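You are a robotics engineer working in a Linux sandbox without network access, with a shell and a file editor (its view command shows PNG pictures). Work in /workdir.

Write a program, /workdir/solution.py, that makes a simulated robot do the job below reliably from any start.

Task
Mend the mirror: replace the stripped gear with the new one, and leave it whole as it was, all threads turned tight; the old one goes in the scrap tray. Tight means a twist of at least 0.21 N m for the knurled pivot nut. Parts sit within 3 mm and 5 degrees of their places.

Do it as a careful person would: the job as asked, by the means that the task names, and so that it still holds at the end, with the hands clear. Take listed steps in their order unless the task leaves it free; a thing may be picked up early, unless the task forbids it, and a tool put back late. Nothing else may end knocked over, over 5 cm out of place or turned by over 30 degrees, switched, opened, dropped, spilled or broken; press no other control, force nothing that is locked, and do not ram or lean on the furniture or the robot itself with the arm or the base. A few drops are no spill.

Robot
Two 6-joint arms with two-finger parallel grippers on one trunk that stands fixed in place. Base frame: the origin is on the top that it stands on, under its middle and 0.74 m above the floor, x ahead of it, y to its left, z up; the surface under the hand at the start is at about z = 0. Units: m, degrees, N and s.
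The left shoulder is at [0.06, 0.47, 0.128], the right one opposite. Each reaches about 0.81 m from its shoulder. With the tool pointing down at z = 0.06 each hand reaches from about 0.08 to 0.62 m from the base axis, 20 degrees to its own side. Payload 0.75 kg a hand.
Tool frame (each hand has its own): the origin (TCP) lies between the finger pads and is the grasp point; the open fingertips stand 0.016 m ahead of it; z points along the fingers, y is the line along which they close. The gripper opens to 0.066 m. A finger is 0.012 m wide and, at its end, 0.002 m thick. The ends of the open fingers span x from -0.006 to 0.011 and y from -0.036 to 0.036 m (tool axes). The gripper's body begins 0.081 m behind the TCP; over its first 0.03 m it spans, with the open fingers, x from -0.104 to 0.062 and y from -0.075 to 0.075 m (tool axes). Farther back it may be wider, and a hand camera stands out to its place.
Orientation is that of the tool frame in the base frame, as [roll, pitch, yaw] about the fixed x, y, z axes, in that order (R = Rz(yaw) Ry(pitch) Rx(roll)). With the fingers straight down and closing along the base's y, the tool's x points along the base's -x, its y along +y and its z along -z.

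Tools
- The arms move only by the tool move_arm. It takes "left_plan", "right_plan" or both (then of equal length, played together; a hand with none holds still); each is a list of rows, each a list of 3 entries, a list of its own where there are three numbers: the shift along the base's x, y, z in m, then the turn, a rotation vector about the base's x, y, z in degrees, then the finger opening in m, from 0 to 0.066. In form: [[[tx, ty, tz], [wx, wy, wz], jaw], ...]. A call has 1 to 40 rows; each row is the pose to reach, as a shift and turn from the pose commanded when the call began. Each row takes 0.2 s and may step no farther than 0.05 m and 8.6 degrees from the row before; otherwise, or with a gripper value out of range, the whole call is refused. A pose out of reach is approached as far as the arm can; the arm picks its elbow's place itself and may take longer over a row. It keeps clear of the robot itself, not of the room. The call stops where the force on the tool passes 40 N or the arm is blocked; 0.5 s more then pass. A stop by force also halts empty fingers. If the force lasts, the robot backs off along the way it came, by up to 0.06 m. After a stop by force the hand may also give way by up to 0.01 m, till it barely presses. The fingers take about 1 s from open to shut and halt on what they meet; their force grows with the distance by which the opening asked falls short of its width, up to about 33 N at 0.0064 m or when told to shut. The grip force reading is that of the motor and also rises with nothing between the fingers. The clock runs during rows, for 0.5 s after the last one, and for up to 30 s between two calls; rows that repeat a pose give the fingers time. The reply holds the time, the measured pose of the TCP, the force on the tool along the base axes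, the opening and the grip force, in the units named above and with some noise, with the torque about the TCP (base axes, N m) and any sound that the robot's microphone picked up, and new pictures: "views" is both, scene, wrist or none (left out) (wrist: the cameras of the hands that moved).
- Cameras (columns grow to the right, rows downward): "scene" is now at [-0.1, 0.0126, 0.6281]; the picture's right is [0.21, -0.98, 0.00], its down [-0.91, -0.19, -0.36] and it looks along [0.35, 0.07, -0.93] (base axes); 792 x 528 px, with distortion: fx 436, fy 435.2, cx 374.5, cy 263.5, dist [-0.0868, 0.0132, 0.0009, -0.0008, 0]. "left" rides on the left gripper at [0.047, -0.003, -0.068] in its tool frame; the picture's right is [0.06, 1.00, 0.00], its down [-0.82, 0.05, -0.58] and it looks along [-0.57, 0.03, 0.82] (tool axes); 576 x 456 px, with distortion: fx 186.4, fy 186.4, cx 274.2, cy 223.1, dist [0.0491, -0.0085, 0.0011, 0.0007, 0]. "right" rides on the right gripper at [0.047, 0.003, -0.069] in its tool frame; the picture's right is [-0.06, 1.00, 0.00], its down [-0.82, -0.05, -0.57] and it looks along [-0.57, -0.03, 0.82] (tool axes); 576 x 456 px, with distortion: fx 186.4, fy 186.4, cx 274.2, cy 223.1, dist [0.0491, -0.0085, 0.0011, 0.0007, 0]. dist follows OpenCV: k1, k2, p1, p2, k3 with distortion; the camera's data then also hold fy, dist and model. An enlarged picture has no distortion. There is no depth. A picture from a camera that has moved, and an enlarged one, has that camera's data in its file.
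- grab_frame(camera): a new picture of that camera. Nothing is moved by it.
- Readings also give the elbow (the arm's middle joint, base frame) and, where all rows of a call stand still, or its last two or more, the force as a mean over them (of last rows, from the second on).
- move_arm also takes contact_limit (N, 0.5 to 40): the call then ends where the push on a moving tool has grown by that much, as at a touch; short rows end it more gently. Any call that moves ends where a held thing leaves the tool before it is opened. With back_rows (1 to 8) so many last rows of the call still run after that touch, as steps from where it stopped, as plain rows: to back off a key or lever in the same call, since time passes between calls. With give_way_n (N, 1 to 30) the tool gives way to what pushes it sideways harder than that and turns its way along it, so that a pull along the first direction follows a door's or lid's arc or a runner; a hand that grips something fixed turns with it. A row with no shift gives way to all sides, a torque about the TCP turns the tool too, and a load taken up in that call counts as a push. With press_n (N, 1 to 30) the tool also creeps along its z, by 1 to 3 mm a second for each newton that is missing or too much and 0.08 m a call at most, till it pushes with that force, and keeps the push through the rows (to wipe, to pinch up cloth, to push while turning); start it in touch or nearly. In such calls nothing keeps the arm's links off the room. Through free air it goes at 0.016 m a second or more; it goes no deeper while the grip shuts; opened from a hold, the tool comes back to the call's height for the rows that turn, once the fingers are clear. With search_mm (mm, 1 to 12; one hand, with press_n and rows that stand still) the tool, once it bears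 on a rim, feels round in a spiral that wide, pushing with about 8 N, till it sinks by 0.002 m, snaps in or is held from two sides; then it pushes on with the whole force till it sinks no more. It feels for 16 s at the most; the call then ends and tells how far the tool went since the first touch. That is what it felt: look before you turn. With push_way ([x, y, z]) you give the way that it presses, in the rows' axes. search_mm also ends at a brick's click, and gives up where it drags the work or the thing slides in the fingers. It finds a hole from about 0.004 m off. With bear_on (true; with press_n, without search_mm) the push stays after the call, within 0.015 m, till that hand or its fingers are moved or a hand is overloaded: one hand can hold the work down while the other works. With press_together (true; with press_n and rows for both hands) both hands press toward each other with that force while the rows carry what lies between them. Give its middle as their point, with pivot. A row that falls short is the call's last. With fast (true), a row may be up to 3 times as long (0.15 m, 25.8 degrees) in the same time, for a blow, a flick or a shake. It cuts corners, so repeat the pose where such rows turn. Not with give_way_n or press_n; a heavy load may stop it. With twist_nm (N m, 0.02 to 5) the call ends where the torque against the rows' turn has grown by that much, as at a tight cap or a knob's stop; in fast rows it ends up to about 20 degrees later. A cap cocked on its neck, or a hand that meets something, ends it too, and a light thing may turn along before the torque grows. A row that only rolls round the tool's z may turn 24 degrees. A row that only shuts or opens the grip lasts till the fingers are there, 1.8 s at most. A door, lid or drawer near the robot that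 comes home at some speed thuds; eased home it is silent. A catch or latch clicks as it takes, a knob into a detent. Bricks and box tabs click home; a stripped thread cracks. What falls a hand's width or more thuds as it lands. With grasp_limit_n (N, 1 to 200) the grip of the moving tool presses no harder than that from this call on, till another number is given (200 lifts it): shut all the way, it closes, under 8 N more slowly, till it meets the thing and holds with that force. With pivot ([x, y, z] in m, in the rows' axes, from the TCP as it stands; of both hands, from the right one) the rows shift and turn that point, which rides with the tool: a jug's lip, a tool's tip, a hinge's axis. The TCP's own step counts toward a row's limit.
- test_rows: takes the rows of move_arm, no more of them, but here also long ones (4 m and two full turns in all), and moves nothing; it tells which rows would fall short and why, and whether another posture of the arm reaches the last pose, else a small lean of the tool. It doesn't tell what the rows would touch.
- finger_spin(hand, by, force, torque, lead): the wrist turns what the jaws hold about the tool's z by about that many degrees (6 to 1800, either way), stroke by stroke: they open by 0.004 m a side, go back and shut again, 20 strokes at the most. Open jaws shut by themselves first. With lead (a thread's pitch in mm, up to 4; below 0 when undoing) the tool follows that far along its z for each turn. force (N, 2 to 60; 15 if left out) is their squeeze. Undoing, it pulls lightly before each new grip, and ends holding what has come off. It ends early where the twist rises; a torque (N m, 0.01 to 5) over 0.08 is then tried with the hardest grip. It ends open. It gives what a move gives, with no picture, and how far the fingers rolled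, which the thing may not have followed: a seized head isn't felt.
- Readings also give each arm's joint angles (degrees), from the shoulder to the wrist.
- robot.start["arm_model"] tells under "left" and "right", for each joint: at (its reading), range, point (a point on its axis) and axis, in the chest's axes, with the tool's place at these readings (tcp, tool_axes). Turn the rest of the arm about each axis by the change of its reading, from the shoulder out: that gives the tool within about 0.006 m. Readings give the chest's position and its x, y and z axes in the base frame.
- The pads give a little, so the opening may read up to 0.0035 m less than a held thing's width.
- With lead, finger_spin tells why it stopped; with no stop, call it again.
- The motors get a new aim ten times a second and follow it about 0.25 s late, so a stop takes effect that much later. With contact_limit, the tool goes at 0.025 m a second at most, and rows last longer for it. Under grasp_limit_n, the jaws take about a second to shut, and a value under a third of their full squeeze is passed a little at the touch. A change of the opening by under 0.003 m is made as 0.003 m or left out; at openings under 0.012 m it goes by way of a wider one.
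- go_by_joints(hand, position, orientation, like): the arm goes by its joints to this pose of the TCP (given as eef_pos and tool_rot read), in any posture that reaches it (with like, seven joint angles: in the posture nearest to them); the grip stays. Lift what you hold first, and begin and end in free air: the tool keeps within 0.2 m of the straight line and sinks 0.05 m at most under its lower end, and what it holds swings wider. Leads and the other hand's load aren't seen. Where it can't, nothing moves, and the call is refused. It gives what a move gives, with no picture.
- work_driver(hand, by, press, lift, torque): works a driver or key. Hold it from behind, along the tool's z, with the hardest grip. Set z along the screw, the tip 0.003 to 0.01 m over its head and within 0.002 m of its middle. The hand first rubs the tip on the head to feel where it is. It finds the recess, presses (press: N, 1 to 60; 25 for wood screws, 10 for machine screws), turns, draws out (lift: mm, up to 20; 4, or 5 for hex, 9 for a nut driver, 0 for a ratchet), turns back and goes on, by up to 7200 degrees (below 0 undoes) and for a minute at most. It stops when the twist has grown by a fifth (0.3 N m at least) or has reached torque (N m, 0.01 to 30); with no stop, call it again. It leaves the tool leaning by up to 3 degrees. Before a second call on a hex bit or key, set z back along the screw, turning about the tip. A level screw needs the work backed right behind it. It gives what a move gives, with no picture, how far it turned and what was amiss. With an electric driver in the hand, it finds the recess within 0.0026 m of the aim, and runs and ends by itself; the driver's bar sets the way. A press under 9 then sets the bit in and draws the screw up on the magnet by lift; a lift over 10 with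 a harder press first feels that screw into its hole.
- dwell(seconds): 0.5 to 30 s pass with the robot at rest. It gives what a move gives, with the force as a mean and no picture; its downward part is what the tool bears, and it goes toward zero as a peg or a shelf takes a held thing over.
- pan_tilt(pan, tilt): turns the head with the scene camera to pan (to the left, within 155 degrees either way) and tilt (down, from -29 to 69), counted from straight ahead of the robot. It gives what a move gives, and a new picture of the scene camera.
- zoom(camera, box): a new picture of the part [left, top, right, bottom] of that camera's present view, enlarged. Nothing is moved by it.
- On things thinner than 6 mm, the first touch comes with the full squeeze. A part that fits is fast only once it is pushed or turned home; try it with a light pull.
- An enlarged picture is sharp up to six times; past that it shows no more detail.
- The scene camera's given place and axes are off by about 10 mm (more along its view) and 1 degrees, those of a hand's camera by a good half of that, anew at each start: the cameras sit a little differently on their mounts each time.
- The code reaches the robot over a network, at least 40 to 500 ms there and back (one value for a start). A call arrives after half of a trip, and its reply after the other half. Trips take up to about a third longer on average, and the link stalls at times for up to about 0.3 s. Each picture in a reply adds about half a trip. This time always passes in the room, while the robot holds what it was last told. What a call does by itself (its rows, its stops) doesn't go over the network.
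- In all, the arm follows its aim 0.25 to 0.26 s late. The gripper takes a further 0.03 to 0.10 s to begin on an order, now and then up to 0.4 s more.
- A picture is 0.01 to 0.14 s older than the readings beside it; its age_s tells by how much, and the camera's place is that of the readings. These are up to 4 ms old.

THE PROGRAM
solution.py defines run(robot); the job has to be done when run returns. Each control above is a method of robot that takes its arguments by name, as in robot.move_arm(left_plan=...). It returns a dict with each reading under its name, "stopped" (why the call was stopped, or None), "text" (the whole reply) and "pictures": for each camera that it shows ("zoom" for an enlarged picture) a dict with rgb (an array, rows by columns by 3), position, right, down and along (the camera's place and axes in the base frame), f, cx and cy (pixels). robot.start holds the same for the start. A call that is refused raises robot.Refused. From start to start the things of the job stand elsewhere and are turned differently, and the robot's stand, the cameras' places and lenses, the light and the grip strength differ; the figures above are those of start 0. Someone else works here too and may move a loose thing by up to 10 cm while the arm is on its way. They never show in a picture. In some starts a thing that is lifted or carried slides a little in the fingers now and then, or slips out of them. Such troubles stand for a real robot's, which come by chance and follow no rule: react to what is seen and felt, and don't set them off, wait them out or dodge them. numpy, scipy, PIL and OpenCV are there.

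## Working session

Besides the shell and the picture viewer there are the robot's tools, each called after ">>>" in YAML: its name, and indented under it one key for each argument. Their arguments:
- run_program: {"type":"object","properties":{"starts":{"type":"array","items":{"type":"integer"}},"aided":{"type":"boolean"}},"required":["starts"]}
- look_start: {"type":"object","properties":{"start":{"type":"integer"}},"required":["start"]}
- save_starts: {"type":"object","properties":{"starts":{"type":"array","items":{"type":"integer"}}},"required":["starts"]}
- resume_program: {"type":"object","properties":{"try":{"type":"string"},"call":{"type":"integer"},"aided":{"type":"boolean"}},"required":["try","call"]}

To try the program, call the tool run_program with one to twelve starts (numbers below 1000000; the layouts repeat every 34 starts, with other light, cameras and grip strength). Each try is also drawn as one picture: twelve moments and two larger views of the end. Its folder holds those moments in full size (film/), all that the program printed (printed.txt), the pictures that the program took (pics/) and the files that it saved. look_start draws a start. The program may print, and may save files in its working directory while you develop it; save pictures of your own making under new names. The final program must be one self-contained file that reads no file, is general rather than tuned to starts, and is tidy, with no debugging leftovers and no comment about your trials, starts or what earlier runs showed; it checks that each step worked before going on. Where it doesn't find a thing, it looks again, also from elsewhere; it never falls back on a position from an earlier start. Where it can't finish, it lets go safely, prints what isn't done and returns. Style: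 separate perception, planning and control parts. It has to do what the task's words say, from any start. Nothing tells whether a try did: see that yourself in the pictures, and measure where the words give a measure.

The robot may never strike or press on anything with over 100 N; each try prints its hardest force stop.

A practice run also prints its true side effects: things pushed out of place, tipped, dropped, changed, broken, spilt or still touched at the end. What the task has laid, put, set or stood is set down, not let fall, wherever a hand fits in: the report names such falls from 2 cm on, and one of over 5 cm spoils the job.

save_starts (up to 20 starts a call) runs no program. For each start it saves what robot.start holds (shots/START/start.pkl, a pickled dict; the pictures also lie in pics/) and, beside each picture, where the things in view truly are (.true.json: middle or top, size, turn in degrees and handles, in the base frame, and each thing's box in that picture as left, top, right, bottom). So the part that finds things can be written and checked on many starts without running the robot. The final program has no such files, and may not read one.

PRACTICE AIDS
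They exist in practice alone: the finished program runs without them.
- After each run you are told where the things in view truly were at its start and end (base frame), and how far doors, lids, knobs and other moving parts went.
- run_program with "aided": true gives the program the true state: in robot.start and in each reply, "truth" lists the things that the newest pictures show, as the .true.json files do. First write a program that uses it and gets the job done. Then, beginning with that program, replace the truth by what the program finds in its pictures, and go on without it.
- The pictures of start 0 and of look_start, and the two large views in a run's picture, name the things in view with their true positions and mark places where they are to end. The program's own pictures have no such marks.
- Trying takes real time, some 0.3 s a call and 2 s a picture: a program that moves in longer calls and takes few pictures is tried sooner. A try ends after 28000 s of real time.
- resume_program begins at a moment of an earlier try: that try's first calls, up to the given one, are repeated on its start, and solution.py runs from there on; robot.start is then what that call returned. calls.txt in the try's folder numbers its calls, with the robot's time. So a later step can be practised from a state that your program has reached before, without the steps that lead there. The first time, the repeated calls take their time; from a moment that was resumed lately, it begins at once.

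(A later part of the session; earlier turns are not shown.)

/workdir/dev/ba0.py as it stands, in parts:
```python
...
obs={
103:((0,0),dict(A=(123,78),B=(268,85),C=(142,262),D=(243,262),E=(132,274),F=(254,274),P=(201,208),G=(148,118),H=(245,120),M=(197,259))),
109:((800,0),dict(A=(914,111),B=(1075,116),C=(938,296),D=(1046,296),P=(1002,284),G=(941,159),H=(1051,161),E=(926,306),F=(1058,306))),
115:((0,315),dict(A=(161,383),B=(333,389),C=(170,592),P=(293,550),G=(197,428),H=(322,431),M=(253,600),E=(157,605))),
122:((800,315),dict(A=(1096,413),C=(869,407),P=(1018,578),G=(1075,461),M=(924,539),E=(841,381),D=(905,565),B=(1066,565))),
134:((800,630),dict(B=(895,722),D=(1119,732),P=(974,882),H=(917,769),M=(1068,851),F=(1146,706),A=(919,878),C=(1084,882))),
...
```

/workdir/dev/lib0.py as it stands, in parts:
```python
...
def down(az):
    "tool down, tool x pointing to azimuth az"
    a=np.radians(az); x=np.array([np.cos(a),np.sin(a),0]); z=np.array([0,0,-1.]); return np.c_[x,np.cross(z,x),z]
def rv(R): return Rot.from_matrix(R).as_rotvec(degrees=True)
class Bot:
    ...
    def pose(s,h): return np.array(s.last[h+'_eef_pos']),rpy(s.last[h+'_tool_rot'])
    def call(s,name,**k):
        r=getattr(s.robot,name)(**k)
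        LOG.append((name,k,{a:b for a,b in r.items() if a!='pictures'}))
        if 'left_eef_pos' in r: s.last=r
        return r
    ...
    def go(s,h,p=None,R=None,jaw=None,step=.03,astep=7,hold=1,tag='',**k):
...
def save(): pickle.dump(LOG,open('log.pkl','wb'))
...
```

View /tmp/m.png

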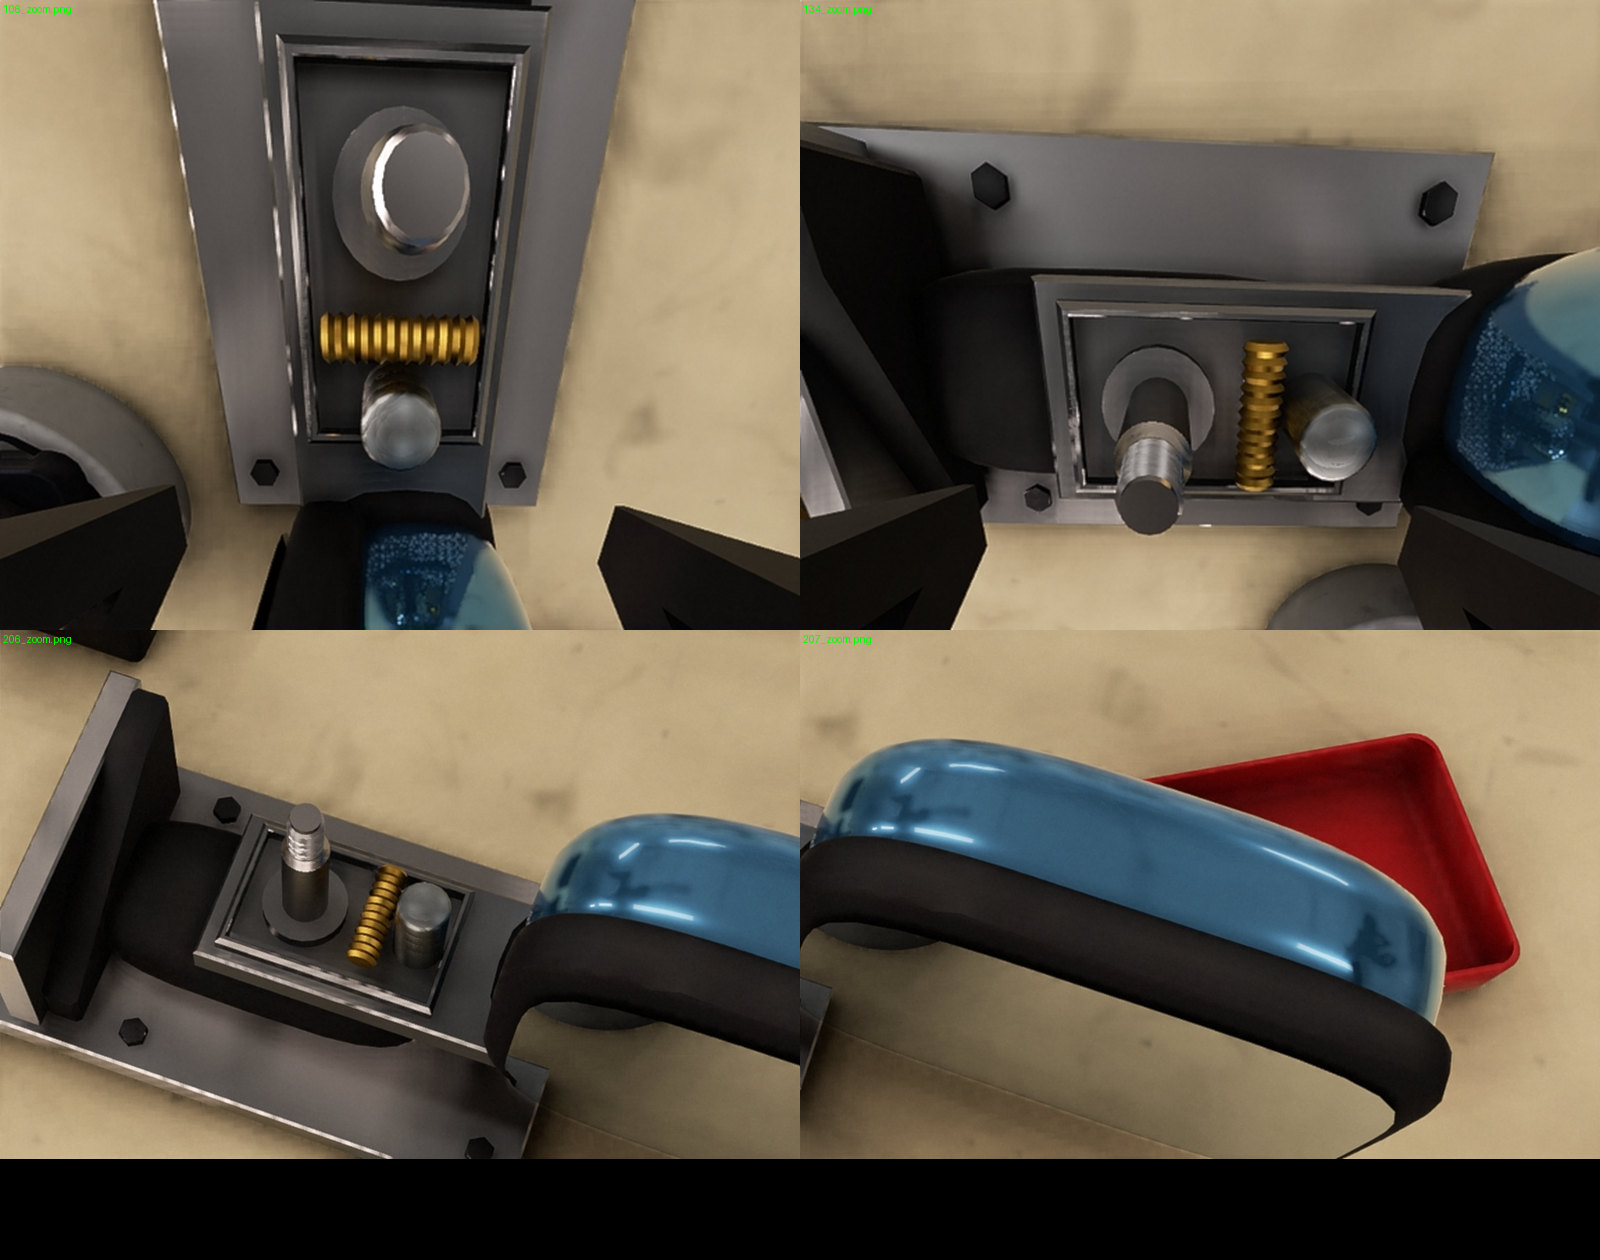

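```bash
cd /workdir; cat > dev/vis0.py <<'EOF'
"""dev toolkit: views, parametric sketch, edge BA"""
import numpy as np, json, cv2
from scipy.spatial.transform import Rotation as Rot
np.set_printoptions(precision=4,suppress=True,linewidth=180)
def rot(w): return cv2.Rodrigues(np.asarray(w,float))[0]
class View:
    def __init__(s,path,post=(.135,.1),sgn=-1):
        j=json.load(open(path+'.json')); s.j=j; s.name=path
        s.rgb=cv2.imread(path+'.png')[:,:,::-1].copy()
        Rf=np.array([[0,-sgn,0],[sgn,0,0],[0,0,1.]]); tf=np.array([*post,0])
        U,_,Vt=np.linalg.svd(np.c_[j['right'],j['down'],j['along']])
        s.R0=Rf.T@U@Vt; s.t0=Rf.T@(np.array(j['position'])-tf); s.R,s.t=s.R0.copy(),s.t0.copy()
        s.f=np.array([j['f'],j.get('fy',j['f'])]); s.c=np.array([j['cx'],j['cy']]); s.k=np.array(j.get('dist',[0]*5),float)
        s.img=cv2.GaussianBlur(np.sqrt(s.rgb.astype(np.float32)/255+.01),(0,0),.7)
    def proj(s,P,R=None,t=None):
        R=s.R if R is None else R; t=s.t if t is None else t
        c=(np.atleast_2d(P)-t)@R; z=np.maximum(c[:,2],1e-4); x,y=c[:,0]/z,c[:,1]/z; r=np.minimum(x*x+y*y,5); k=s.k
        g=1+k[0]*r+k[1]*r*r
        return np.c_[x*g+2*k[2]*x*y+k[3]*(r+2*x*x),y*g+k[2]*(r+2*y*y)+2*k[3]*x*y]*s.f+s.c
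    def ray(s,px):
        K=np.array([[s.f[0],0,s.c[0]],[0,s.f[1],s.c[1]],[0,0,1]])
        n=cv2.undistortPoints(np.array(px,float).reshape(-1,1,2),K,s.k).reshape(-1,2)
        return np.c_[n,np.ones(len(n))]@s.R.T
    def onz(s,px,z):
        d=s.ray(px); return s.t+d*((z-s.t[2])/d[:,2])[:,None]
def line(a,b,n):
    a,b=np.array(a,float),np.array(b,float); w=(np.arange(n)+.5)/n
    return a+w[:,None]*(b-a),np.tile((b-a)/np.linalg.norm(b-a),(n,1))
def circ(c,r,n):
    a=np.arange(n)*2*np.pi/n; return np.array(c)+r*np.c_[np.cos(a),np.sin(a),0*a],np.c_[-np.sin(a),np.cos(a),0*a]
def hidden(eye,P,boxes,cyls,eps=.0012):
    d=P-eye; L=np.linalg.norm(d,axis=1); end=1-eps/L; out=np.zeros(len(P),bool); d=np.where(abs(d)<1e-9,1e-9,d)
    for lo,hi in boxes:
        a,b=(np.array(lo)-eye)/d,(np.array(hi)-eye)/d
        t0,t1=np.minimum(a,b).max(1),np.maximum(a,b).min(1); out|=(t0<np.minimum(t1,end))&(t1>0)
    for (x,y),r,z0,z1 in cyls:
        o=eye[:2]-[x,y]; A=(d[:,:2]**2).sum(1); B=d[:,:2]@o; D=B*B-A*(o@o-r*r); q=np.sqrt(np.maximum(D,0))
        a,b=(z0-eye[2])/d[:,2],(z1-eye[2])/d[:,2]
        t0=np.maximum((-B-q)/A,np.minimum(a,b)); t1=np.minimum((-B+q)/A,np.maximum(a,b)); out|=(D>0)&(t0<np.minimum(t1,end))&(t1>0)
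    return out
def profiles(v,px,tan,reach):
    n=np.c_[-tan[:,1],tan[:,0]]; s=np.arange(-reach-1,reach+1.01,.5)
    acc=0
    for o in(-1.5,0,1.5):
        g=(px+o*tan)[:,None]+s[None,:,None]*n[:,None]
        acc=acc+cv2.remap(v.img,g[...,0].astype(np.float32),g[...,1].astype(np.float32),cv2.INTER_LINEAR,borderMode=cv2.BORDER_REPLICATE)
    d=(acc[:,2:]-acc[:,:-2])/3
    return n,s[1:-1],d
def draw(v,P,path=None,scale=2,col=(0,255,0),im=None):
    if im is None: im=cv2.resize(v.rgb,None,fx=scale,fy=scale,interpolation=cv2.INTER_CUBIC)
    for p in v.proj(P):
        if abs(p).max()<5000: cv2.circle(im,tuple(np.round(((p+.5)*scale-.5)*16).astype(int).tolist()),16,col,-1,cv2.LINE_AA,4)
    if path: cv2.imwrite(path,im[:,:,::-1])
    return im
EOF
cat > dev/ba1.py <<'EOF'
import sys; sys.path.insert(0,'dev')
from vis0 import *
from scipy.optimize import least_squares
import pickle
M=dict(ua=-.055,uc=.085,vb=.0515,zb=.0155,rb=.0055,ue=.097,ve=.0638,ze=.0165,ug=-.0337,vg=.0303,zg=.0625,
       ro0=-.025,ro1=.055,rov=.025,zr=.066,ri0=-.022,ri1=.052,riv=.022,rf=.014,zf=.068,rp=.005,zp=.134,um=.0434,rm=.009,zm=.096,
       rn=.016,zn=.1305,rr=.018,zrg=.0925,rnb=.006)
def sketch(m,stage):
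    g={}
    g['base']=[line((-.09,s*m['ve'],m['ze']),(m['ue'],s*m['ve'],m['ze']),40) for s in(-1,1)]+[line((m['ue'],-m['ve'],m['ze']),(m['ue'],m['ve'],m['ze']),40)]
    bs=[]
    for u in(m['ua'],m['uc']):
        for s in(-1,1):
            V=[(u+m['rb']*np.sin(a),s*m['vb']+m['rb']*np.cos(a),m['zb']) for a in np.arange(7)*np.pi/3]
            bs+=[line(V[i],V[i+1],2) for i in range(6)]
    g['bolt']=bs
    g['car']=[line((m['ug'],s*m['vg'],m['zg']),(.07,s*m['vg'],m['zg']),30) for s in(-1,1)]+[line((m['ug'],-m['vg'],m['zg']),(m['ug'],m['vg'],m['zg']),24)]
    for n,a,b,c in(('ro','ro0','ro1','rov'),('ri','ri0','ri1','riv')):
        V=[(m[a],-m[c],m['zr']),(m[b],-m[c],m['zr']),(m[b],m[c],m['zr']),(m[a],m[c],m['zr'])]
        g[n]=[line(V[i],V[(i+1)%4],16) for i in range(4)]
    if stage=='bare': g['fl']=[circ((0,0,m['zf']),m['rf'],40)]
    g['top']=[circ((0,0,m['zp']),m['rp'],30)]
    if stage=='nut': g['nut']=[circ((0,0,m['zn']),m['rn'],60)]
    if stage in('ring',): g['ring']=[circ((0,0,m['zrg']),m['rr'],60)]
    P=np.concatenate([p for k in g for p,t in g[k]]); T=np.concatenate([t for k in g for p,t in g[k]]); G=np.concatenate([[k]*len(p) for k in g for p,t in g[k]])
    return P,T,G
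def occ(m,stage):
    B=[((m['ug']+.001,-m['vg']+.001,.05),(.085,m['vg']-.001,.061)),((-.09,-.033,.01),(.05,.033,.05)),((.072,-.036,.055),(.28,.04,.175)),((-.12,-.066,0),(-.078,.066,.105))]
    C=[((0,0),.0045,.06,.132),((0,0),.0085,.06,.113),((m['um'],0),.011,.06,.1)]
    if stage in('nut','ring'): C+=[((0,0),.021,.068,.083),((0,0),.017,.083,.092)]
    if stage=='nut': C+=[((0,0),.015,.09,.13)]
    return B,C
if __name__=='__main__':
    D='runs/011_start0/pics/'
    views=[(View(D+f'{k}_zoom'),'bare') for k in(103,106,109,112,115,119,122,125,128,131,134,146,206)]
    views+=[(View('runs/005_start0/pics/025_zoom'),'nut'),(View('runs/006_start0/pics/033_zoom'),'nut'),(View('runs/010_start0/pics/086_zoom'),'ring')]
    from scipy.ndimage import distance_transform_edt as edt
    for v,st in views:
        dark=(cv2.GaussianBlur(v.rgb,(0,0),2).max(2)<50).astype(np.uint8); dark[:int(dark.shape[0]*(.72 if '011' in v.name else .38))]=0
        v.mask=cv2.dilate(cv2.morphologyEx(dark,cv2.MORPH_OPEN,np.ones((25,25))),np.ones((21,21)))>0
    def visible(v,st,m):
        P,T,G=sketch(m,st); px=v.proj(P); h,w=v.rgb.shape[:2]
        ok=(px[:,0]>5)&(px[:,0]<w-6)&(px[:,1]>5)&(px[:,1]<h-6)&~hidden(v.t,P,*occ(m,st))
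        i=np.clip(px.astype(int),0,[w-1,h-1]); ok&=~v.mask[i[:,1],i[:,0]]
        return P,T,G,ok
    # coarse: random search on chamfer score
    rng=np.random.default_rng(0)
    for v,st in views:
        gx=cv2.Sobel(v.img,-1,1,0)/8; gy=cv2.Sobel(v.img,-1,0,1)/8
        if '206' not in v.name:
            v.R=rot(np.radians([1.8,-1,-2.1]))@v.R; v.t=v.t+[.008,-.005,-.004]
        for sig,sr,stt,N in((5,1.2,.005,4000),(3,.5,.002,3000),(1.5,.2,.0008,2000)):
            E=[cv2.GaussianBlur(np.minimum(np.linalg.norm(gx*np.cos(a)+gy*np.sin(a),axis=2),.06),(0,0),sig) for a in np.arange(8)*np.pi/8]; E=np.array(E); E-=E.mean(0)*.7
            P,T,G,ok=visible(v,st,M); ok&=~np.isin(G,['ro','ri']); P,T=P[ok],T[ok]
            t2=v.proj(P+T*1e-4)-v.proj(P); b=np.round((np.arctan2(t2[:,1],t2[:,0])+np.pi/2)/np.pi*8).astype(int)%8
            def sc(R,t):
                i=np.clip(np.round(v.proj(P,R,t)).astype(int),0,np.array(v.rgb.shape[1::-1])-1); return E[b,i[:,1],i[:,0]].mean()
            best=sc(v.R,v.t); c=np.array([0,0,.06])
            for it in range(N):
                a=rng.choice([1,.4,.15]); Q=rot(rng.normal(size=3)*np.radians(sr)*a); R=Q@v.R; t=c+Q@(v.t-c)+rng.normal(size=3)*stt*a
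                s=sc(R,t)
                if s>best: best,v.R,v.t=s,R,t
    pickle.dump(views,open('/tmp/views.pkl','wb'))
    ims=[cv2.resize(draw(v,(lambda P,T,G,ok:P[ok])(*visible(v,st,M)),scale=1),(400,316),interpolation=cv2.INTER_AREA) for v,st in views]
    cv2.imwrite('/tmp/m.png',np.vstack([np.hstack(ims[i:i+4]) for i in range(0,16,4)])[:,:,::-1])
EOF
time python3 dev/ba1.py
```

```text
real	0m15.753s
user	0m15.477s
sys	0m0.363s
```

View /tmp/m.png

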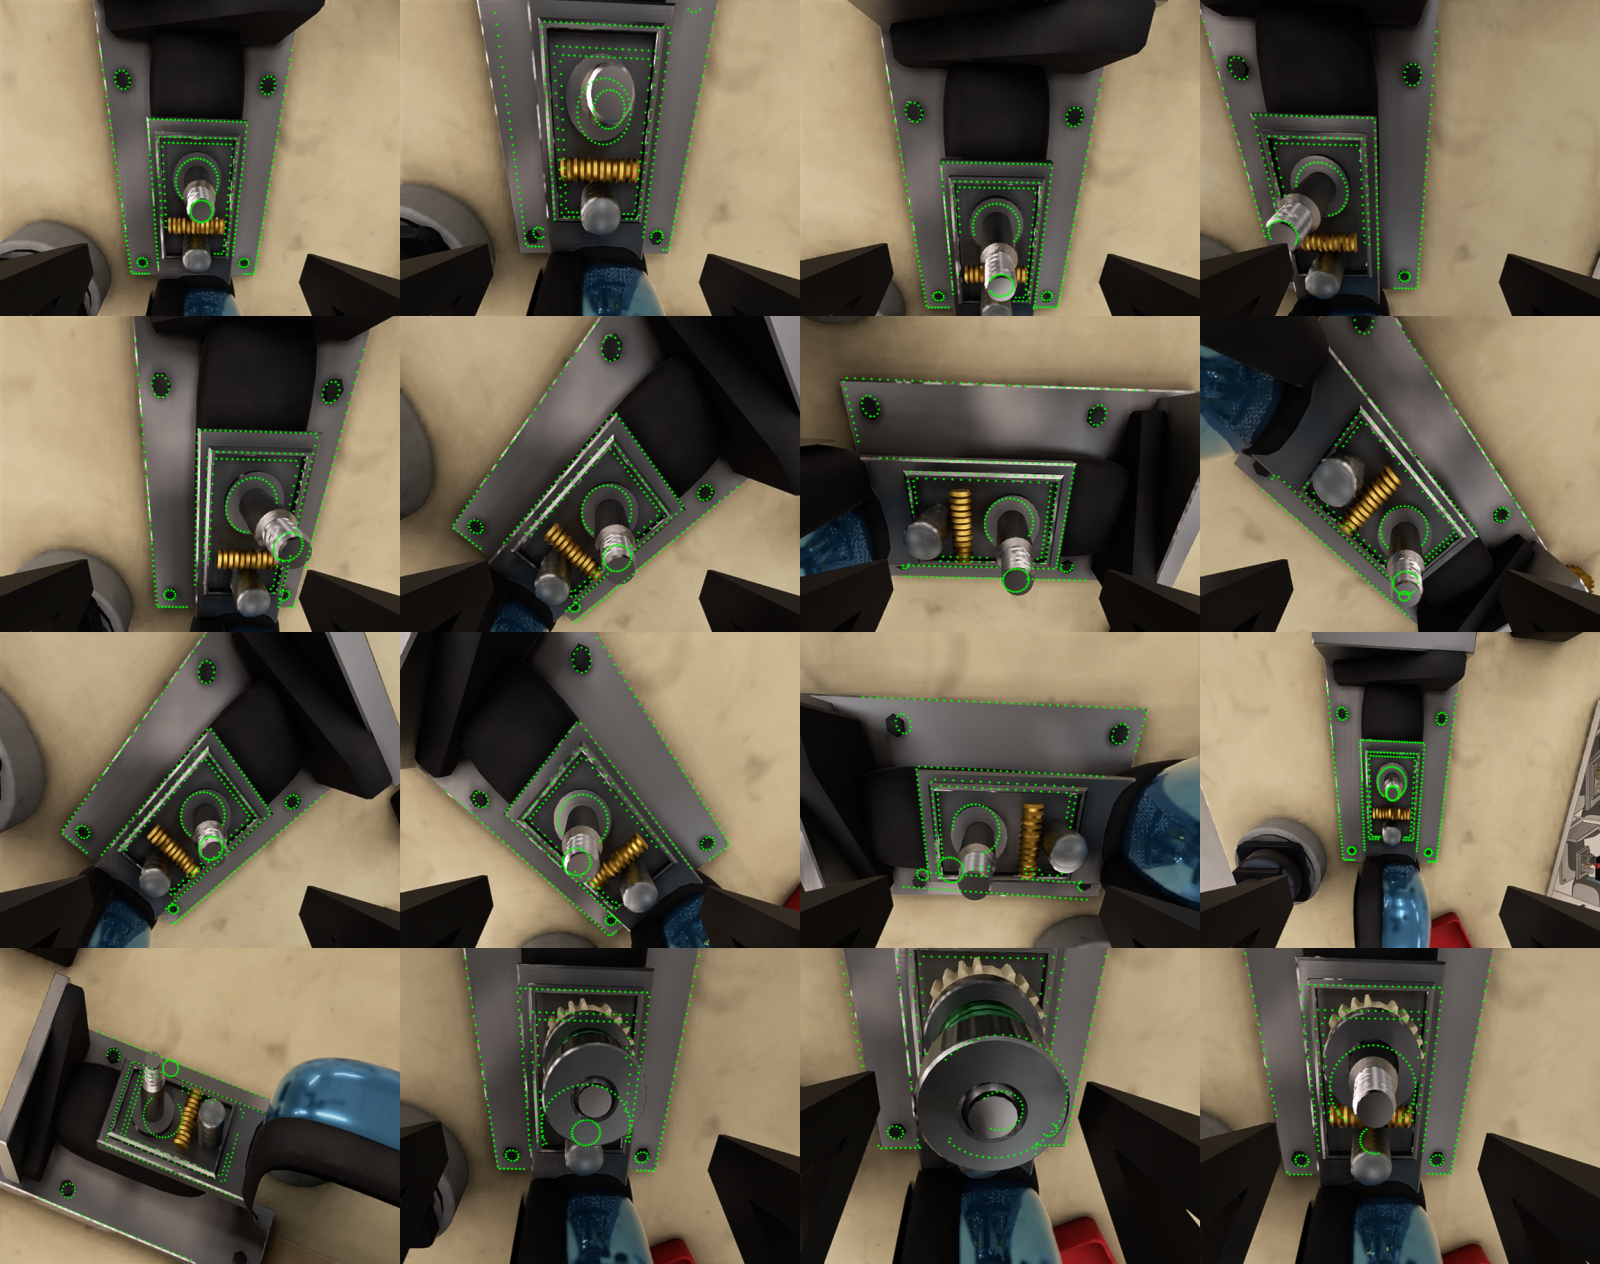

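```bash
cd /workdir; cat > dev/ba2.py <<'EOF'
import sys; sys.path.insert(0,'dev')
from ba1 import *
exec(open('dev/ba0.py').read().split('Rf=')[0].split('obs=')[1].join(['obs=','']))
D='runs/011_start0/pics/'
O={f'{D}{k}_zoom':{n:(np.array(p)-o)*(1.98 if k==206 else 1.44) for n,p in pp.items()} for k,(o,pp) in obs.items()}
def add(path,o,s,**pp): O.setdefault(path,{}).update({n:(np.array(p)-o)*s for n,p in pp.items()})
add(D+'106_zoom',(0,0),.72,C=(264,472),D=(511,474),E=(238,503),F=(538,505),P=(424,186),H=(549,8),R0=(276,36),R1=(531,47),R2=(305,443),R3=(484,445),I0=(296,58),I1=(511,67),M=(400,428),W0=(321,337),W1=(479,340))
add(D+'134_zoom',(800,0),.72,B=(990,186),D=(1438,204),A=(1038,497),F=(1495,153),E=(1397,527),P=(1149,505),H=(1033,277),G=(1060,500),R1=(1057,300),R3=(1376,311),I1=(1072,317),I3=(1363,323),M=(1336,441),W1=(1265,342),W0=(1256,491))
add(D+'206_zoom',(0,630),.99,A=(132,1032),B=(227,810),P=(307,819),G=(195,953),H=(252,818),R0=(216,939),R2=(431,1003),R3=(473,893),M=(424,903),W1=(393,870),W0=(361,962),E=(548,1069))
N='runs/005_start0/pics/025_zoom'
add(N,(700,0),576/700,C=(894,358),D=(1125,360),E=(869,385),F=(1147,386),G=(905,28),H=(1145,36),P=(1042,266),R0=(923,62),R1=(1131,68),n0=(950,255),n1=(1130,255),n2=(1040,167),n3=(1040,343))
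V={k:View(k) for k in O}
M.update(uw=.025,vw=.018,zw=.075)
free='ua uc vb zb ue ve ze ug vg ro0 ro1 rov zr ri0 ri1 riv um zm zp uw vw zw'.split()
def pts(m):
    g=lambda *a:tuple(m[x] if isinstance(x,str) and x[0]!='-' else -m[x[1:]] if isinstance(x,str) else x for x in a)
    return dict(A=g('ua','-vb','zb'),B=g('ua','vb','zb'),C=g('uc','-vb','zb'),D=g('uc','vb','zb'),E=g('ue','-ve','ze'),F=g('ue','ve','ze'),G=g('ug','-vg','zg'),H=g('ug','vg','zg'),M=g('um',0,'zm'),P=g(0,0,'zp'),
      R0=g('ro0','-rov','zr'),R1=g('ro0','rov','zr'),R2=g('ro1','-rov','zr'),R3=g('ro1','rov','zr'),I0=g('ri0','-riv','zr'),I1=g('ri0','riv','zr'),I3=g('ri1','riv','zr'),W0=g('uw','-vw','zw'),W1=g('uw','vw','zw'))
nf=len(free)
def res(x):
    m=dict(M,**dict(zip(free,x))); P=pts(m); out=[]
    for i,(k,v) in enumerate(V.items()):
        d=x[nf+6*i:nf+6+6*i]; v.R=rot(d[:3])@v.R0; v.t=v.t0+d[3:]
        for n,p in O[k].items():
            if n[0]=='n': out.append((np.linalg.norm(v.onz(p,.1305)[0,:2])-.016)*8e3)
            else: out+=list(v.proj(np.array(P[n]))[0]-p)
        out+=list(d[3:]/.03)+list(d[:3]/.1)
    return np.array(out)
r=least_squares(res,np.r_[[M[k] for k in free],np.zeros(6*len(V))],x_scale=.01,loss='soft_l1'); res(r.x)
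M.update(zip(free,r.x)); print({k:round(float(M[k]),4) for k in free},np.sqrt(np.mean(r.fun**2)))
for i,k in enumerate(V): d=r.x[nf+6*i:nf+6+6*i]; print(k,np.degrees(d[:3]).round(1),(d[3:]*1e3).round(1))
pickle.dump((M,V),open('/tmp/ba2.pkl','wb'))
EOF
python3 dev/ba2.py
```

```text
{'ua': -0.0515, 'uc': 0.0831, 'vb': 0.0492, 'zb': 0.0167, 'ue': 0.0958, 've': 0.0608, 'ze': 0.0175, 'ug': -0.0316, 'vg': 0.0289, 'ro0': -0.0251, 'ro1': 0.0536, 'rov': 0.0247, 'zr': 0.0689, 'ri0': -0.022, 'ri1': 0.0509, 'riv': 0.0213, 'um': 0.0413, 'zm': 0.0962, 'zp': 0.1323, 'uw': 0.0258, 'vw': 0.0186, 'zw': 0.0768} 7.810347319333156
runs/011_start0/pics/103_zoom [ 2.3 -1.5 -2. ] [13.8 -5.4 -8.2]
runs/011_start0/pics/109_zoom [ 2.5 -1.6 -2. ] [13.1 -5.9 -8.5]
runs/011_start0/pics/115_zoom [ 2.1 -1.8 -2. ] [13.  -5.8 -9.4]
runs/011_start0/pics/122_zoom [ 1.4 -0.5 -2.5] [ 5.3  0.8 -9.1]
runs/011_start0/pics/134_zoom [ 0.8 -2.2 -2.1] [  8. -12.  -8.]
runs/011_start0/pics/146_zoom [ 1.6  0.2 -2.1] [25.  -2.1 -9.7]
runs/011_start0/pics/206_zoom [-0.1  0.4 -0.7] [ 5.2 -0.8 -9.2]
runs/011_start0/pics/106_zoom [ 2.3 -1.5 -2.1] [14.1 -5.7 -9.7]
runs/005_start0/pics/025_zoom [ 2.2 -2.1 -2. ] [ 12.   -5.5 -10.5]
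```

```bash
cd /workdir; cat > dev/ba3.py <<'EOF'
import sys; sys.path.insert(0,'dev')
import ba1
from ba1 import *
from scipy.sparse import lil_matrix
M,V0=pickle.load(open('/tmp/ba2.pkl','rb')); M.update(rf=.015,zr=.068,rb=.0053)
views=pickle.load(open('/tmp/views.pkl','rb'))
near={112:109,119:103,125:122,128:103,131:134,33:25,86:25}
num=lambda v:int(v.name.split('/')[-1][:3])
byn={num(v):v for v in V0.values()}
for v,st in views:
    if num(v) in byn: v.R,v.t=byn[num(v)].R,byn[num(v)].t
    elif num(v) in(33,86,125,131,119):
        o=byn[near[num(v)]]; v.R=o.R@o.R0.T@v.R0; dt=o.t-o.t0
        if num(v) in(33,86): v.t=v.t0+dt
        else: v.t=v.t0+np.array([.0065,-.0055,-.009])+v.R0@byn[103].R0.T@np.array([.0065,0,0])
def visible(v,st,m):
    P,T,G=sketch(m,st); px=v.proj(P); h,w=v.rgb.shape[:2]
    ok=(px[:,0]>5)&(px[:,0]<w-6)&(px[:,1]>5)&(px[:,1]<h-6)&~hidden(v.t,P,*occ(m,st))
    i=np.clip(px.astype(int),0,[w-1,h-1]); ok&=~v.mask[i[:,1],i[:,0]]
    return P,T,G,ok
def match(v,st,m,reach,skip=()):
    P,T,G,ok=visible(v,st,m); ok&=~np.isin(G,skip); idx=np.nonzero(ok)[0]; px=v.proj(P[ok]); t=v.proj(P[ok]+T[ok]*1e-5)-px; t/=np.linalg.norm(t,axis=1)[:,None]
    n,s,d=profiles(v,px,t,reach); mag=np.minimum(np.linalg.norm(d,axis=2),.5)
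    sc=mag*np.exp(-.5*(s/(reach*.6))**2); pk=np.zeros_like(mag,bool); pk[:,1:-1]=(mag[:,1:-1]>=mag[:,2:])&(mag[:,1:-1]>mag[:,:-2]); j=np.argmax(sc*pk,1); r=np.arange(len(j)); good=pk[r,j]&(mag[r,j]>.015)
    j=np.clip(j,1,len(s)-2); a,b,c=mag[r,j-1],mag[r,j],mag[r,j+1]; off=s[j]+.25*(a-c)/np.minimum(a-2*b+c,-1e-9)
    return idx[good],(px+n*off[:,None])[good],n[good],G[ok][good]
def solve(free,reach,skip=()):
    ms=[match(v,st,M,reach,skip) for v,st in views]; nf=len(free); base=[(v.R,v.t) for v,_ in views]
    def res(x):
        m=dict(M,**dict(zip(free,x))); out=[]; S={st:sketch(m,st)[0] for st in('bare','nut','ring')}
        for i,(v,st) in enumerate(views):
            d=x[nf+6*i:nf+6+6*i]; idx,q,n,G=ms[i]
            out.append(((v.proj(S[st][idx],rot(d[:3])@base[i][0],base[i][1]+d[3:])-q)*n).sum(1))
        return np.concatenate(out)
    ln=[len(m[0]) for m in ms]; sp=lil_matrix((sum(ln),nf+6*len(views))); sp[:,:nf]=1; o=0
    for i,l in enumerate(ln): sp[o:o+l,nf+6*i:nf+6+6*i]=1; o+=l
    x=np.r_[[M[k] for k in free],np.zeros(6*len(views))]
    from scipy.optimize._numdiff import approx_derivative
    for it in range(5):
        r=res(x); J=approx_derivative(res,x,'2-point',abs_step=1e-6,sparsity=sp).toarray(); w=1/(1+(r/(reach*.2))**2)
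        x=x-np.linalg.solve(J.T@(w[:,None]*J)+np.eye(len(x))*1e3,J.T@(w*r))
    M.update(zip(free,x))
    for i,(v,st) in enumerate(views): d=x[nf+6*i:nf+6+6*i]; v.R,v.t=rot(d[:3])@base[i][0],base[i][1]+d[3:]
    r=res(x); G=np.concatenate([m[3] for m in ms]); return {g:round(float(np.median(abs(r[G==g]))),2) for g in set(G.tolist())}
for reach in(12,8,5): solve([],reach,('ro','ri','fl'))
free='ua uc vb zb rb ue ve ze ug vg zg ro0 ro1 rov zr ri0 ri1 riv rf zf rp zp'.split()
for reach in(5,5,4,3,3,3): q=solve(free,reach)
print(q); print({k:round(float(M[k]),4) for k in free})
for v,st in views: print(num(v),Rot.from_matrix(v.R@v.R0.T).as_rotvec(degrees=True).round(2),((v.t-v.t0)*1e3).round(1))
pickle.dump((M,views),open('/tmp/ba3.pkl','wb'))
ims=[draw(v,(lambda P,T,G,ok:P[ok])(*visible(v,st,M)),scale=1.3)[:590,:748] for v,st in views if num(v) in(106,125,33,86)]
cv2.imwrite('/tmp/m.png',np.vstack([np.hstack(ims[i:i+2]) for i in range(0,4,2)])[:,:,::-1])
EOF
time python3 dev/ba3.py
```

```text
{'top': 0.57, 'bolt': 0.47, 'car': 0.42, 'ring': 0.28, 'nut': 0.45, 'ro': 0.27, 'ri': 0.36, 'fl': 0.2, 'base': 0.3}
{'ua': -0.0499, 'uc': 0.0847, 'vb': 0.0489, 'zb': 0.015, 'rb': 0.0058, 'ue': 0.0999, 've': 0.0617, 'ze': 0.0113, 'ug': -0.031, 'vg': 0.0291, 'zg': 0.0594, 'ro0': -0.0247, 'ro1': 0.0535, 'rov': 0.0246, 'zr': 0.0668, 'ri0': -0.0217, 'ri1': 0.0519, 'riv': 0.0218, 'rf': 0.015, 'zf': 0.068, 'rp': 0.0053, 'zp': 0.1316}
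103 [ 1.99 -2.28 -1.94] [ 12.   -4.3 -12.1]
106 [ 1.96 -2.16 -1.87] [ 13.   -4.6 -11.6]
109 [ 2.04 -2.21 -2.04] [ 12.2  -4.4 -12.1]
112 [ 2.4  -2.05 -2.14] [ 12.5  -4.5 -12.1]
115 [ 2.   -2.38 -2.12] [ 12.3  -5.3 -12.7]
119 [ 2.05 -1.53 -2.07] [  9.6  -0.5 -12.9]
122 [ 1.53 -1.09 -2.17] [  4.5   0.5 -11.7]
125 [ 0.75 -1.24 -2.1 ] [  0.3  -1.7 -10.5]
128 [ 2.04 -1.55 -2.01] [  9.4  -0.2 -12.9]
131 [ 1.66 -2.77 -2.06] [ 11.4  -9.7 -11.4]
134 [ 1.03 -2.81 -2.22] [  7.3 -12.6  -9.7]
146 [ 1.85 -2.32 -1.48] [ 11.8  -3.4 -11.3]
206 [-0.72 -0.21 -0.08] [ 2.4  6.8 -9.7]
25 [ 2.12 -2.17 -2.05] [ 12.5  -4.9 -12.6]
33 [ 2.03 -2.58 -2.24] [ 11.6  -4.8 -12.7]
86 [ 2.02 -2.21 -2.04] [ 12.4  -4.6 -12.3]
real	0m5.159s
user	0m8.665s
sys	0m0.299s
```

View /tmp/m.png

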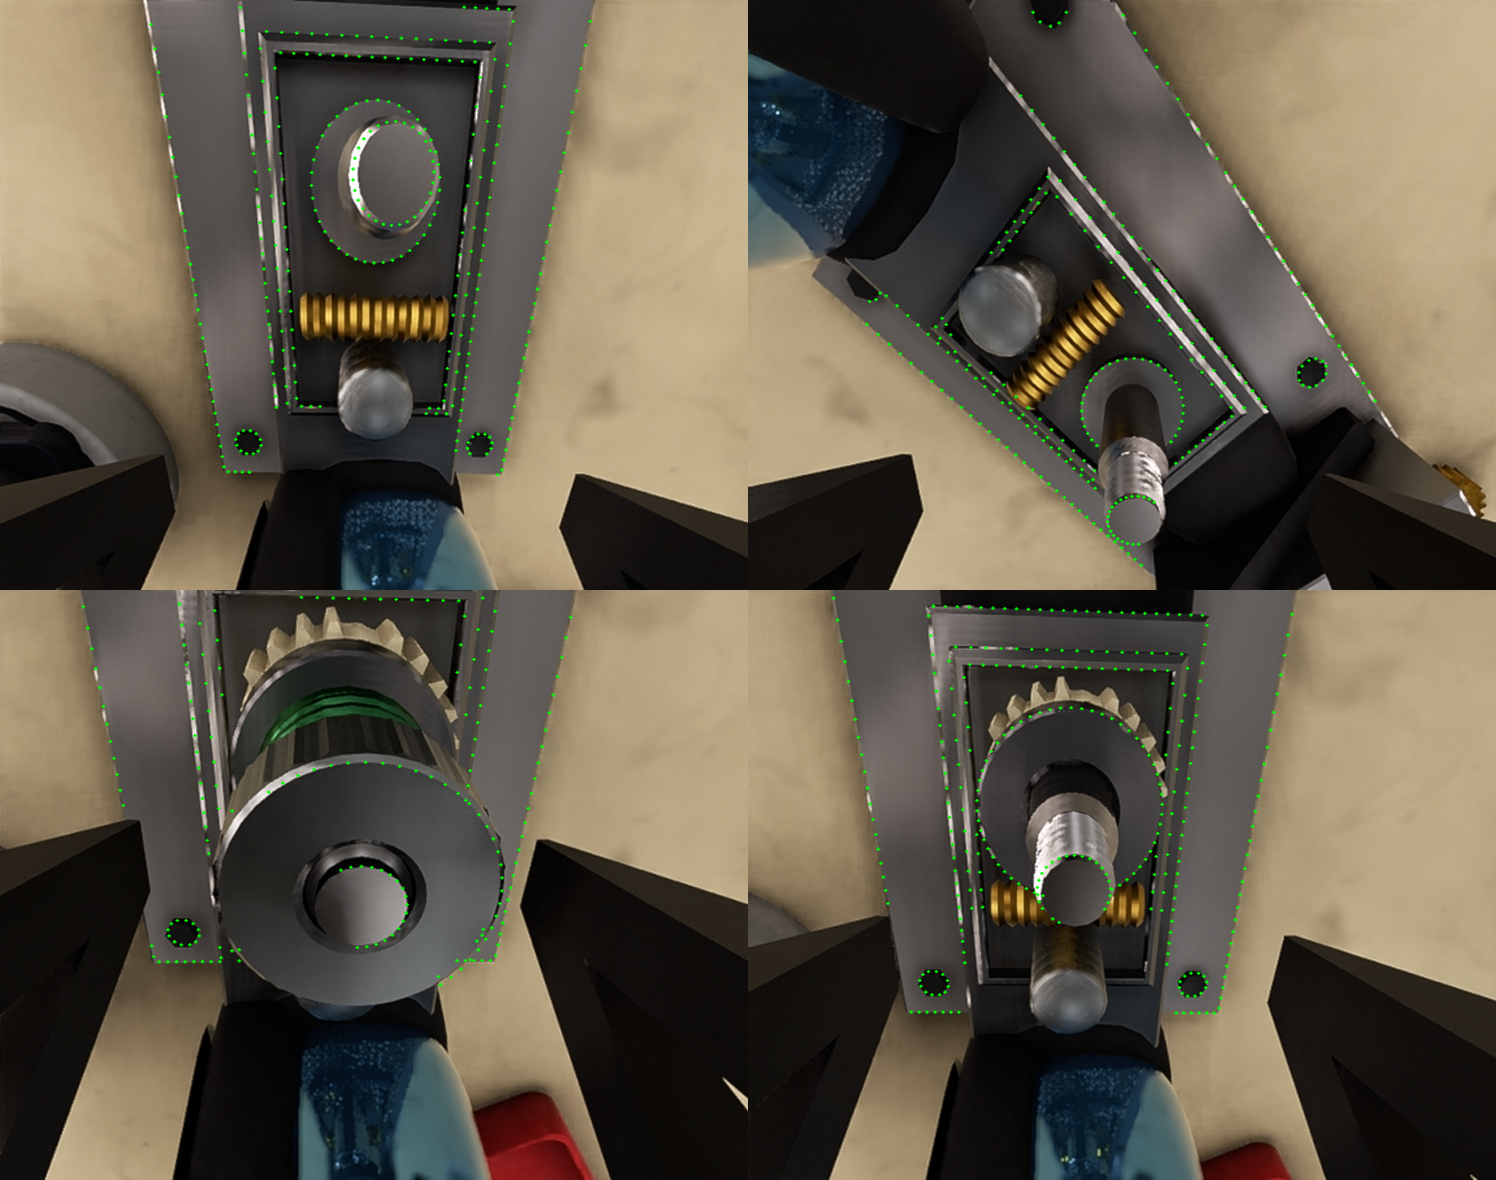

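```bash
cd /workdir
cat > dev/kin0.py <<'EOF'
import numpy as np
from scipy.spatial.transform import Rotation as Rot
def Rz(a): c,s=np.cos(a),np.sin(a); return np.array([[c,-s,0],[s,c,0],[0,0,1]])
def Ry(a): c,s=np.cos(a),np.sin(a); return np.array([[c,0,s],[0,1,0],[-s,0,c]])
L1,L2,L3,OFF=.3059,.300,.1997,np.radians(11.25)
def ik(side,p,R):
    w=p-L3*R[:,2]-[.06,.47*side,.128]; az=np.arctan2(w[1],w[0]); r=np.hypot(*w[:2]); D=np.linalg.norm(w)
    g=np.arccos((D*D-L1*L1-L2*L2)/(2*L1*L2)); a=np.arctan2(r,w[2])-np.arctan2(L2*np.sin(g),L1+L2*np.cos(g))
    W=(Rz(az)@Ry(a+g)).T@R
    return np.array([az,a-OFF,g+OFF,np.arctan2(W[1,2],W[0,2]),np.arccos(W[2,2]),np.arctan2(W[2,1],-W[2,0])])
EOF
cat > /tmp/a.py <<'EOF'
import sys,pickle; sys.path.insert(0,'dev')
from kin0 import *
np.set_printoptions(precision=2,suppress=True,linewidth=200,sign=' ')
rp=lambda v:Rot.from_euler('xyz',v,degrees=True).as_matrix()
for run in('004','005'):
  L=pickle.load(open(f'runs/{run}_start0/log.pkl','rb')); d=pickle.load(open('shots/0/start.pkl','rb'))
  c,C=np.array(d['left_eef_pos']),rp(d['left_tool_rot']); q0=ik(1,c,C)
  for n,k,r in L:
    if n!='move_arm': continue
    if r['stopped']: break
    t,w,_=k['left_plan'][-1]; c=c+t; C=Rot.from_rotvec(w,degrees=True).as_matrix()@C
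    p,R=np.array(r['left_eef_pos']),rp(r['left_tool_rot']); q=ik(1,p,R); qc=ik(1,c,C)
    print(run,'dq',np.degrees(q-q0),'cmd-q',np.degrees(qc-q),np.degrees(q).round(1)[:3]); q0=q
EOF
python3 /tmp/a.py
```

```text
004 dq [-38.33  -4.88   3.86  -0.14   0.     6.34] cmd-q [-0.31  0.59 -0.95  0.19  0.58  0.03] [-48.9 -12.2  89.9]
004 dq [-9.93 14.88 -6.99 -0.4  -7.08 35.06] cmd-q [-0.49 -0.07 -0.22  0.59 -0.29 -0.14] [-58.8   2.7  82.9]
004 dq [ -1.     0.04  -0.22   1.3    0.22 -90.49] cmd-q [ 0.51 -0.11  0.   -0.72 -0.51  0.35] [-59.8   2.7  82.7]
004 dq [ 0.37 -0.    0.02 -0.98 -0.49 89.89] cmd-q [ 0.14 -0.11 -0.02  0.26 -0.02  0.46] [-59.4   2.7  82.7]
004 dq [-19.66   3.54  -4.37   0.04   0.62 -19.16] cmd-q [ 0.12  0.36 -0.78  0.22  0.48 -0.06] [-79.1   6.2  78.3]
004 dq [ 0.01  0.37 -0.85 -0.    0.48  0.01] cmd-q [ 0.22  0.36 -0.72  0.43  0.48 -0.13] [-79.1   6.6  77.5]
004 dq [ 0.3   0.29 -0.35  0.06  0.35  0.  ] cmd-q [ 0.03  0.06 -0.3   0.59  0.13 -0.21] [-78.8   6.9  77.1]
004 dq [ 0.  0.  0.  0.  0.  0.] cmd-q [-0.17 -0.25  0.12  0.75 -0.22 -0.29] [-78.8   6.9  77.1]
004 dq [ -0.07  -0.05  13.98  -0.06 -13.72  -0.12] cmd-q [-0.13 -0.06 -0.42  0.22  0.03  0.04] [-78.8   6.9  91.1]
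004 dq [-0.05 -0.01  0.02  0.1  -0.02  0.14] cmd-q [-0.2  -0.1  -0.87  0.34  0.09 -0.05] [-78.9   6.9  91.1]
004 dq [-0.07  0.04 -0.54  0.24  0.15 -0.1 ] cmd-q [-0.21 -0.18 -0.77  0.23 -0.   -0.04] [-79.    6.9  90.6]
004 dq [ 0.   -0.03 -0.01 -0.02 -0.05  0.01] cmd-q [-0.23 -0.24 -0.66  0.13 -0.04 -0.04] [-79.    6.9  90.6]
005 dq [-38.39  -4.7    3.7   -0.15   0.08   6.38] cmd-q [-0.25  0.4  -0.79  0.2   0.5  -0.01] [-48.9 -12.   89.7]
005 dq [-29.65  18.69 -12.03  -0.24  -6.15  15.55] cmd-q [-0.4  -0.05 -0.16  0.43 -0.18 -0.35] [-78.6   6.7  77.7]
005 dq [ -0.35   0.17  14.49   0.06 -15.39  -0.24] cmd-q [-0.05  0.26  0.05  0.38  0.03 -0.11] [-78.9   6.8  92.2]
005 dq [ 0.08  1.54  6.56  0.19 -8.13 -0.02] cmd-q [-0.28  0.65 -0.27  0.18 -0.01 -0.23] [-78.8   8.4  98.8]
005 dq [ 0.53  0.03 -0.04  0.29 -0.15  0.14] cmd-q [-0.8   0.62 -0.23 -0.1   0.14 -0.37] [-78.3   8.4  98.7]
005 dq [ 0.  0.  0.  0.  0.  0.] cmd-q [-0.8   0.35 -0.85 -0.1   1.04 -0.37] [-78.3   8.4  98.7]
005 dq [-0.06 -0.02 -0.72 -0.08  1.36 -0.13] cmd-q [-0.75  0.1  -0.77 -0.02  0.57 -0.24] [-78.4   8.4  98. ]
005 dq [-0.15 -0.03 -0.38 -0.11  0.93 -0.12] cmd-q [-0.6  -0.12 -1.05  0.09  0.54 -0.12] [-78.5   8.3  97.6]
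005 dq [-0.25  0.   -1.4  -0.1   1.93  0.17] cmd-q [-0.35 -0.57 -1.01  0.19  0.42 -0.29] [-78.8   8.3  96.2]
005 dq [-0.1  -0.37 -2.93 -0.06  3.51  0.1 ] cmd-q [-0.25 -0.93 -1.    0.24  0.56 -0.39] [-78.9   8.   93.3]
005 dq [ -0.07  -0.72 -12.67   0.    13.39  -0.13] cmd-q [-0.18 -0.86 -0.88  0.24  0.37 -0.26] [-78.9   7.3  80.6]
005 dq [ 32.66 -16.94  18.56  -0.35  -2.02  32.57] cmd-q [-0.06 -0.78  0.16  0.59 -0.36 -0.04] [-46.3  -9.7  99.2]
005 dq [  0.09   6.16  24.28  -0.06 -31.56   0.43] cmd-q [-0.15  0.71 -0.45  0.65 -0.1  -0.47] [-46.2  -3.5 123.5]
```

```bash
cd /workdir; cat > dev/e8.py <<'EOF'
def fk(side,q):
    A=Rz(q[0]); F=A@Ry(q[1]+q[2]); R=F@Rz(q[3])@Ry(q[4])@Rz(q[5])
    return np.array([.06,.47*side,.128])+L1*(A@Ry(q[1]+OFF))[:,2]+L2*F[:,2]+L3*R[:,2],R
class J:
    def __init__(s,b,h):
        s.b,s.h=b,h; s.side=1 if h=='left' else -1
        d=np.radians([.15,.4,.4,.3,.35,.15]); g=np.radians([0,0,-.4,0,.15,0]); s.e={1:g+d,-1:g-d}
    def q(s): return ik(s.side,*s.b.pose(s.h))
    def send(s,qs):
        c,C=s.b.cmd[s.h]; rows=[]
        for q in qs:
            p,R=fk(s.side,q); rows.append([list(p-c),list(rv(R@C.T)),s.b.jaw[s.h]])
        s.b.call('move_arm',**{s.h+'_plan':rows}); s.b.cmd[s.h]=(p,R)
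    def step(s,p,R,n=2,hold=1):
        qt=ik(s.side,p,R); q=s.q(); err=qt-q; tol=np.radians([.03,.04,.04,.1,.08,.2])
        dr=np.where(abs(err)>tol,np.sign(err),0)
        ff=np.where(dr>0,s.e[1],np.where(dr<0,s.e[-1],(s.e[1]+s.e[-1])/2))
        s.send([q+err*min(1,(i+1)/n)+ff for i in range(n+hold)])
        lag=qt+ff-s.q()
        for k in(1,-1): s.e[k]=np.where(dr==k,lag,s.e[k])
        m,M=s.b.pose(s.h); return (m-p)*1e3,rv(M@R.T)
def run(robot):
    b=Bot(robot); rng=np.random.default_rng(0)
    for h,X,az in(('left',np.array([.2,.12,.26]),90),('right',np.array([.22,-.3,.06]),-90)):
        b.go(h,[X[0],X[1]+(.1 if h=='left' else 0),.3],down(az*1.5)); b.go(h,[X[0],X[1],.3],down(az));b.go(h,X,down(az)); j=J(b,h)
        for k in range(8):
            p=X+rng.uniform(-1,1,3)*(.003 if k%2 else .015); R=Rot.from_rotvec(rng.normal(size=3)*.01).as_matrix()@down(az)
            out=[j.step(p,R,n=4 if i==0 else 2) for i in range(4)]
            print(h,k,' | '.join('%s %.1f'%(np.round(a,1),np.linalg.norm(c)) for a,c in out),'e+',np.degrees(j.e[1]).round(2),'e-',np.degrees(j.e[-1]).round(2))
        b.go(h,[.25,.36*j.side,.3],down(az));b.go(h,[.25,.36*j.side,.08],down(az))
        for g in(.066,.045,.03,.012):
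            b.go(h,jaw=g,hold=4,views='wrist'); b.call('zoom',camera=h,box=[130,130,420,360])
        b.go(h,[.25,.36*j.side,.3],jaw=.066)
    save()
EOF
cat dev/lib0.py dev/kin0.py dev/e8.py > solution.py
```

```text
(no output)
```

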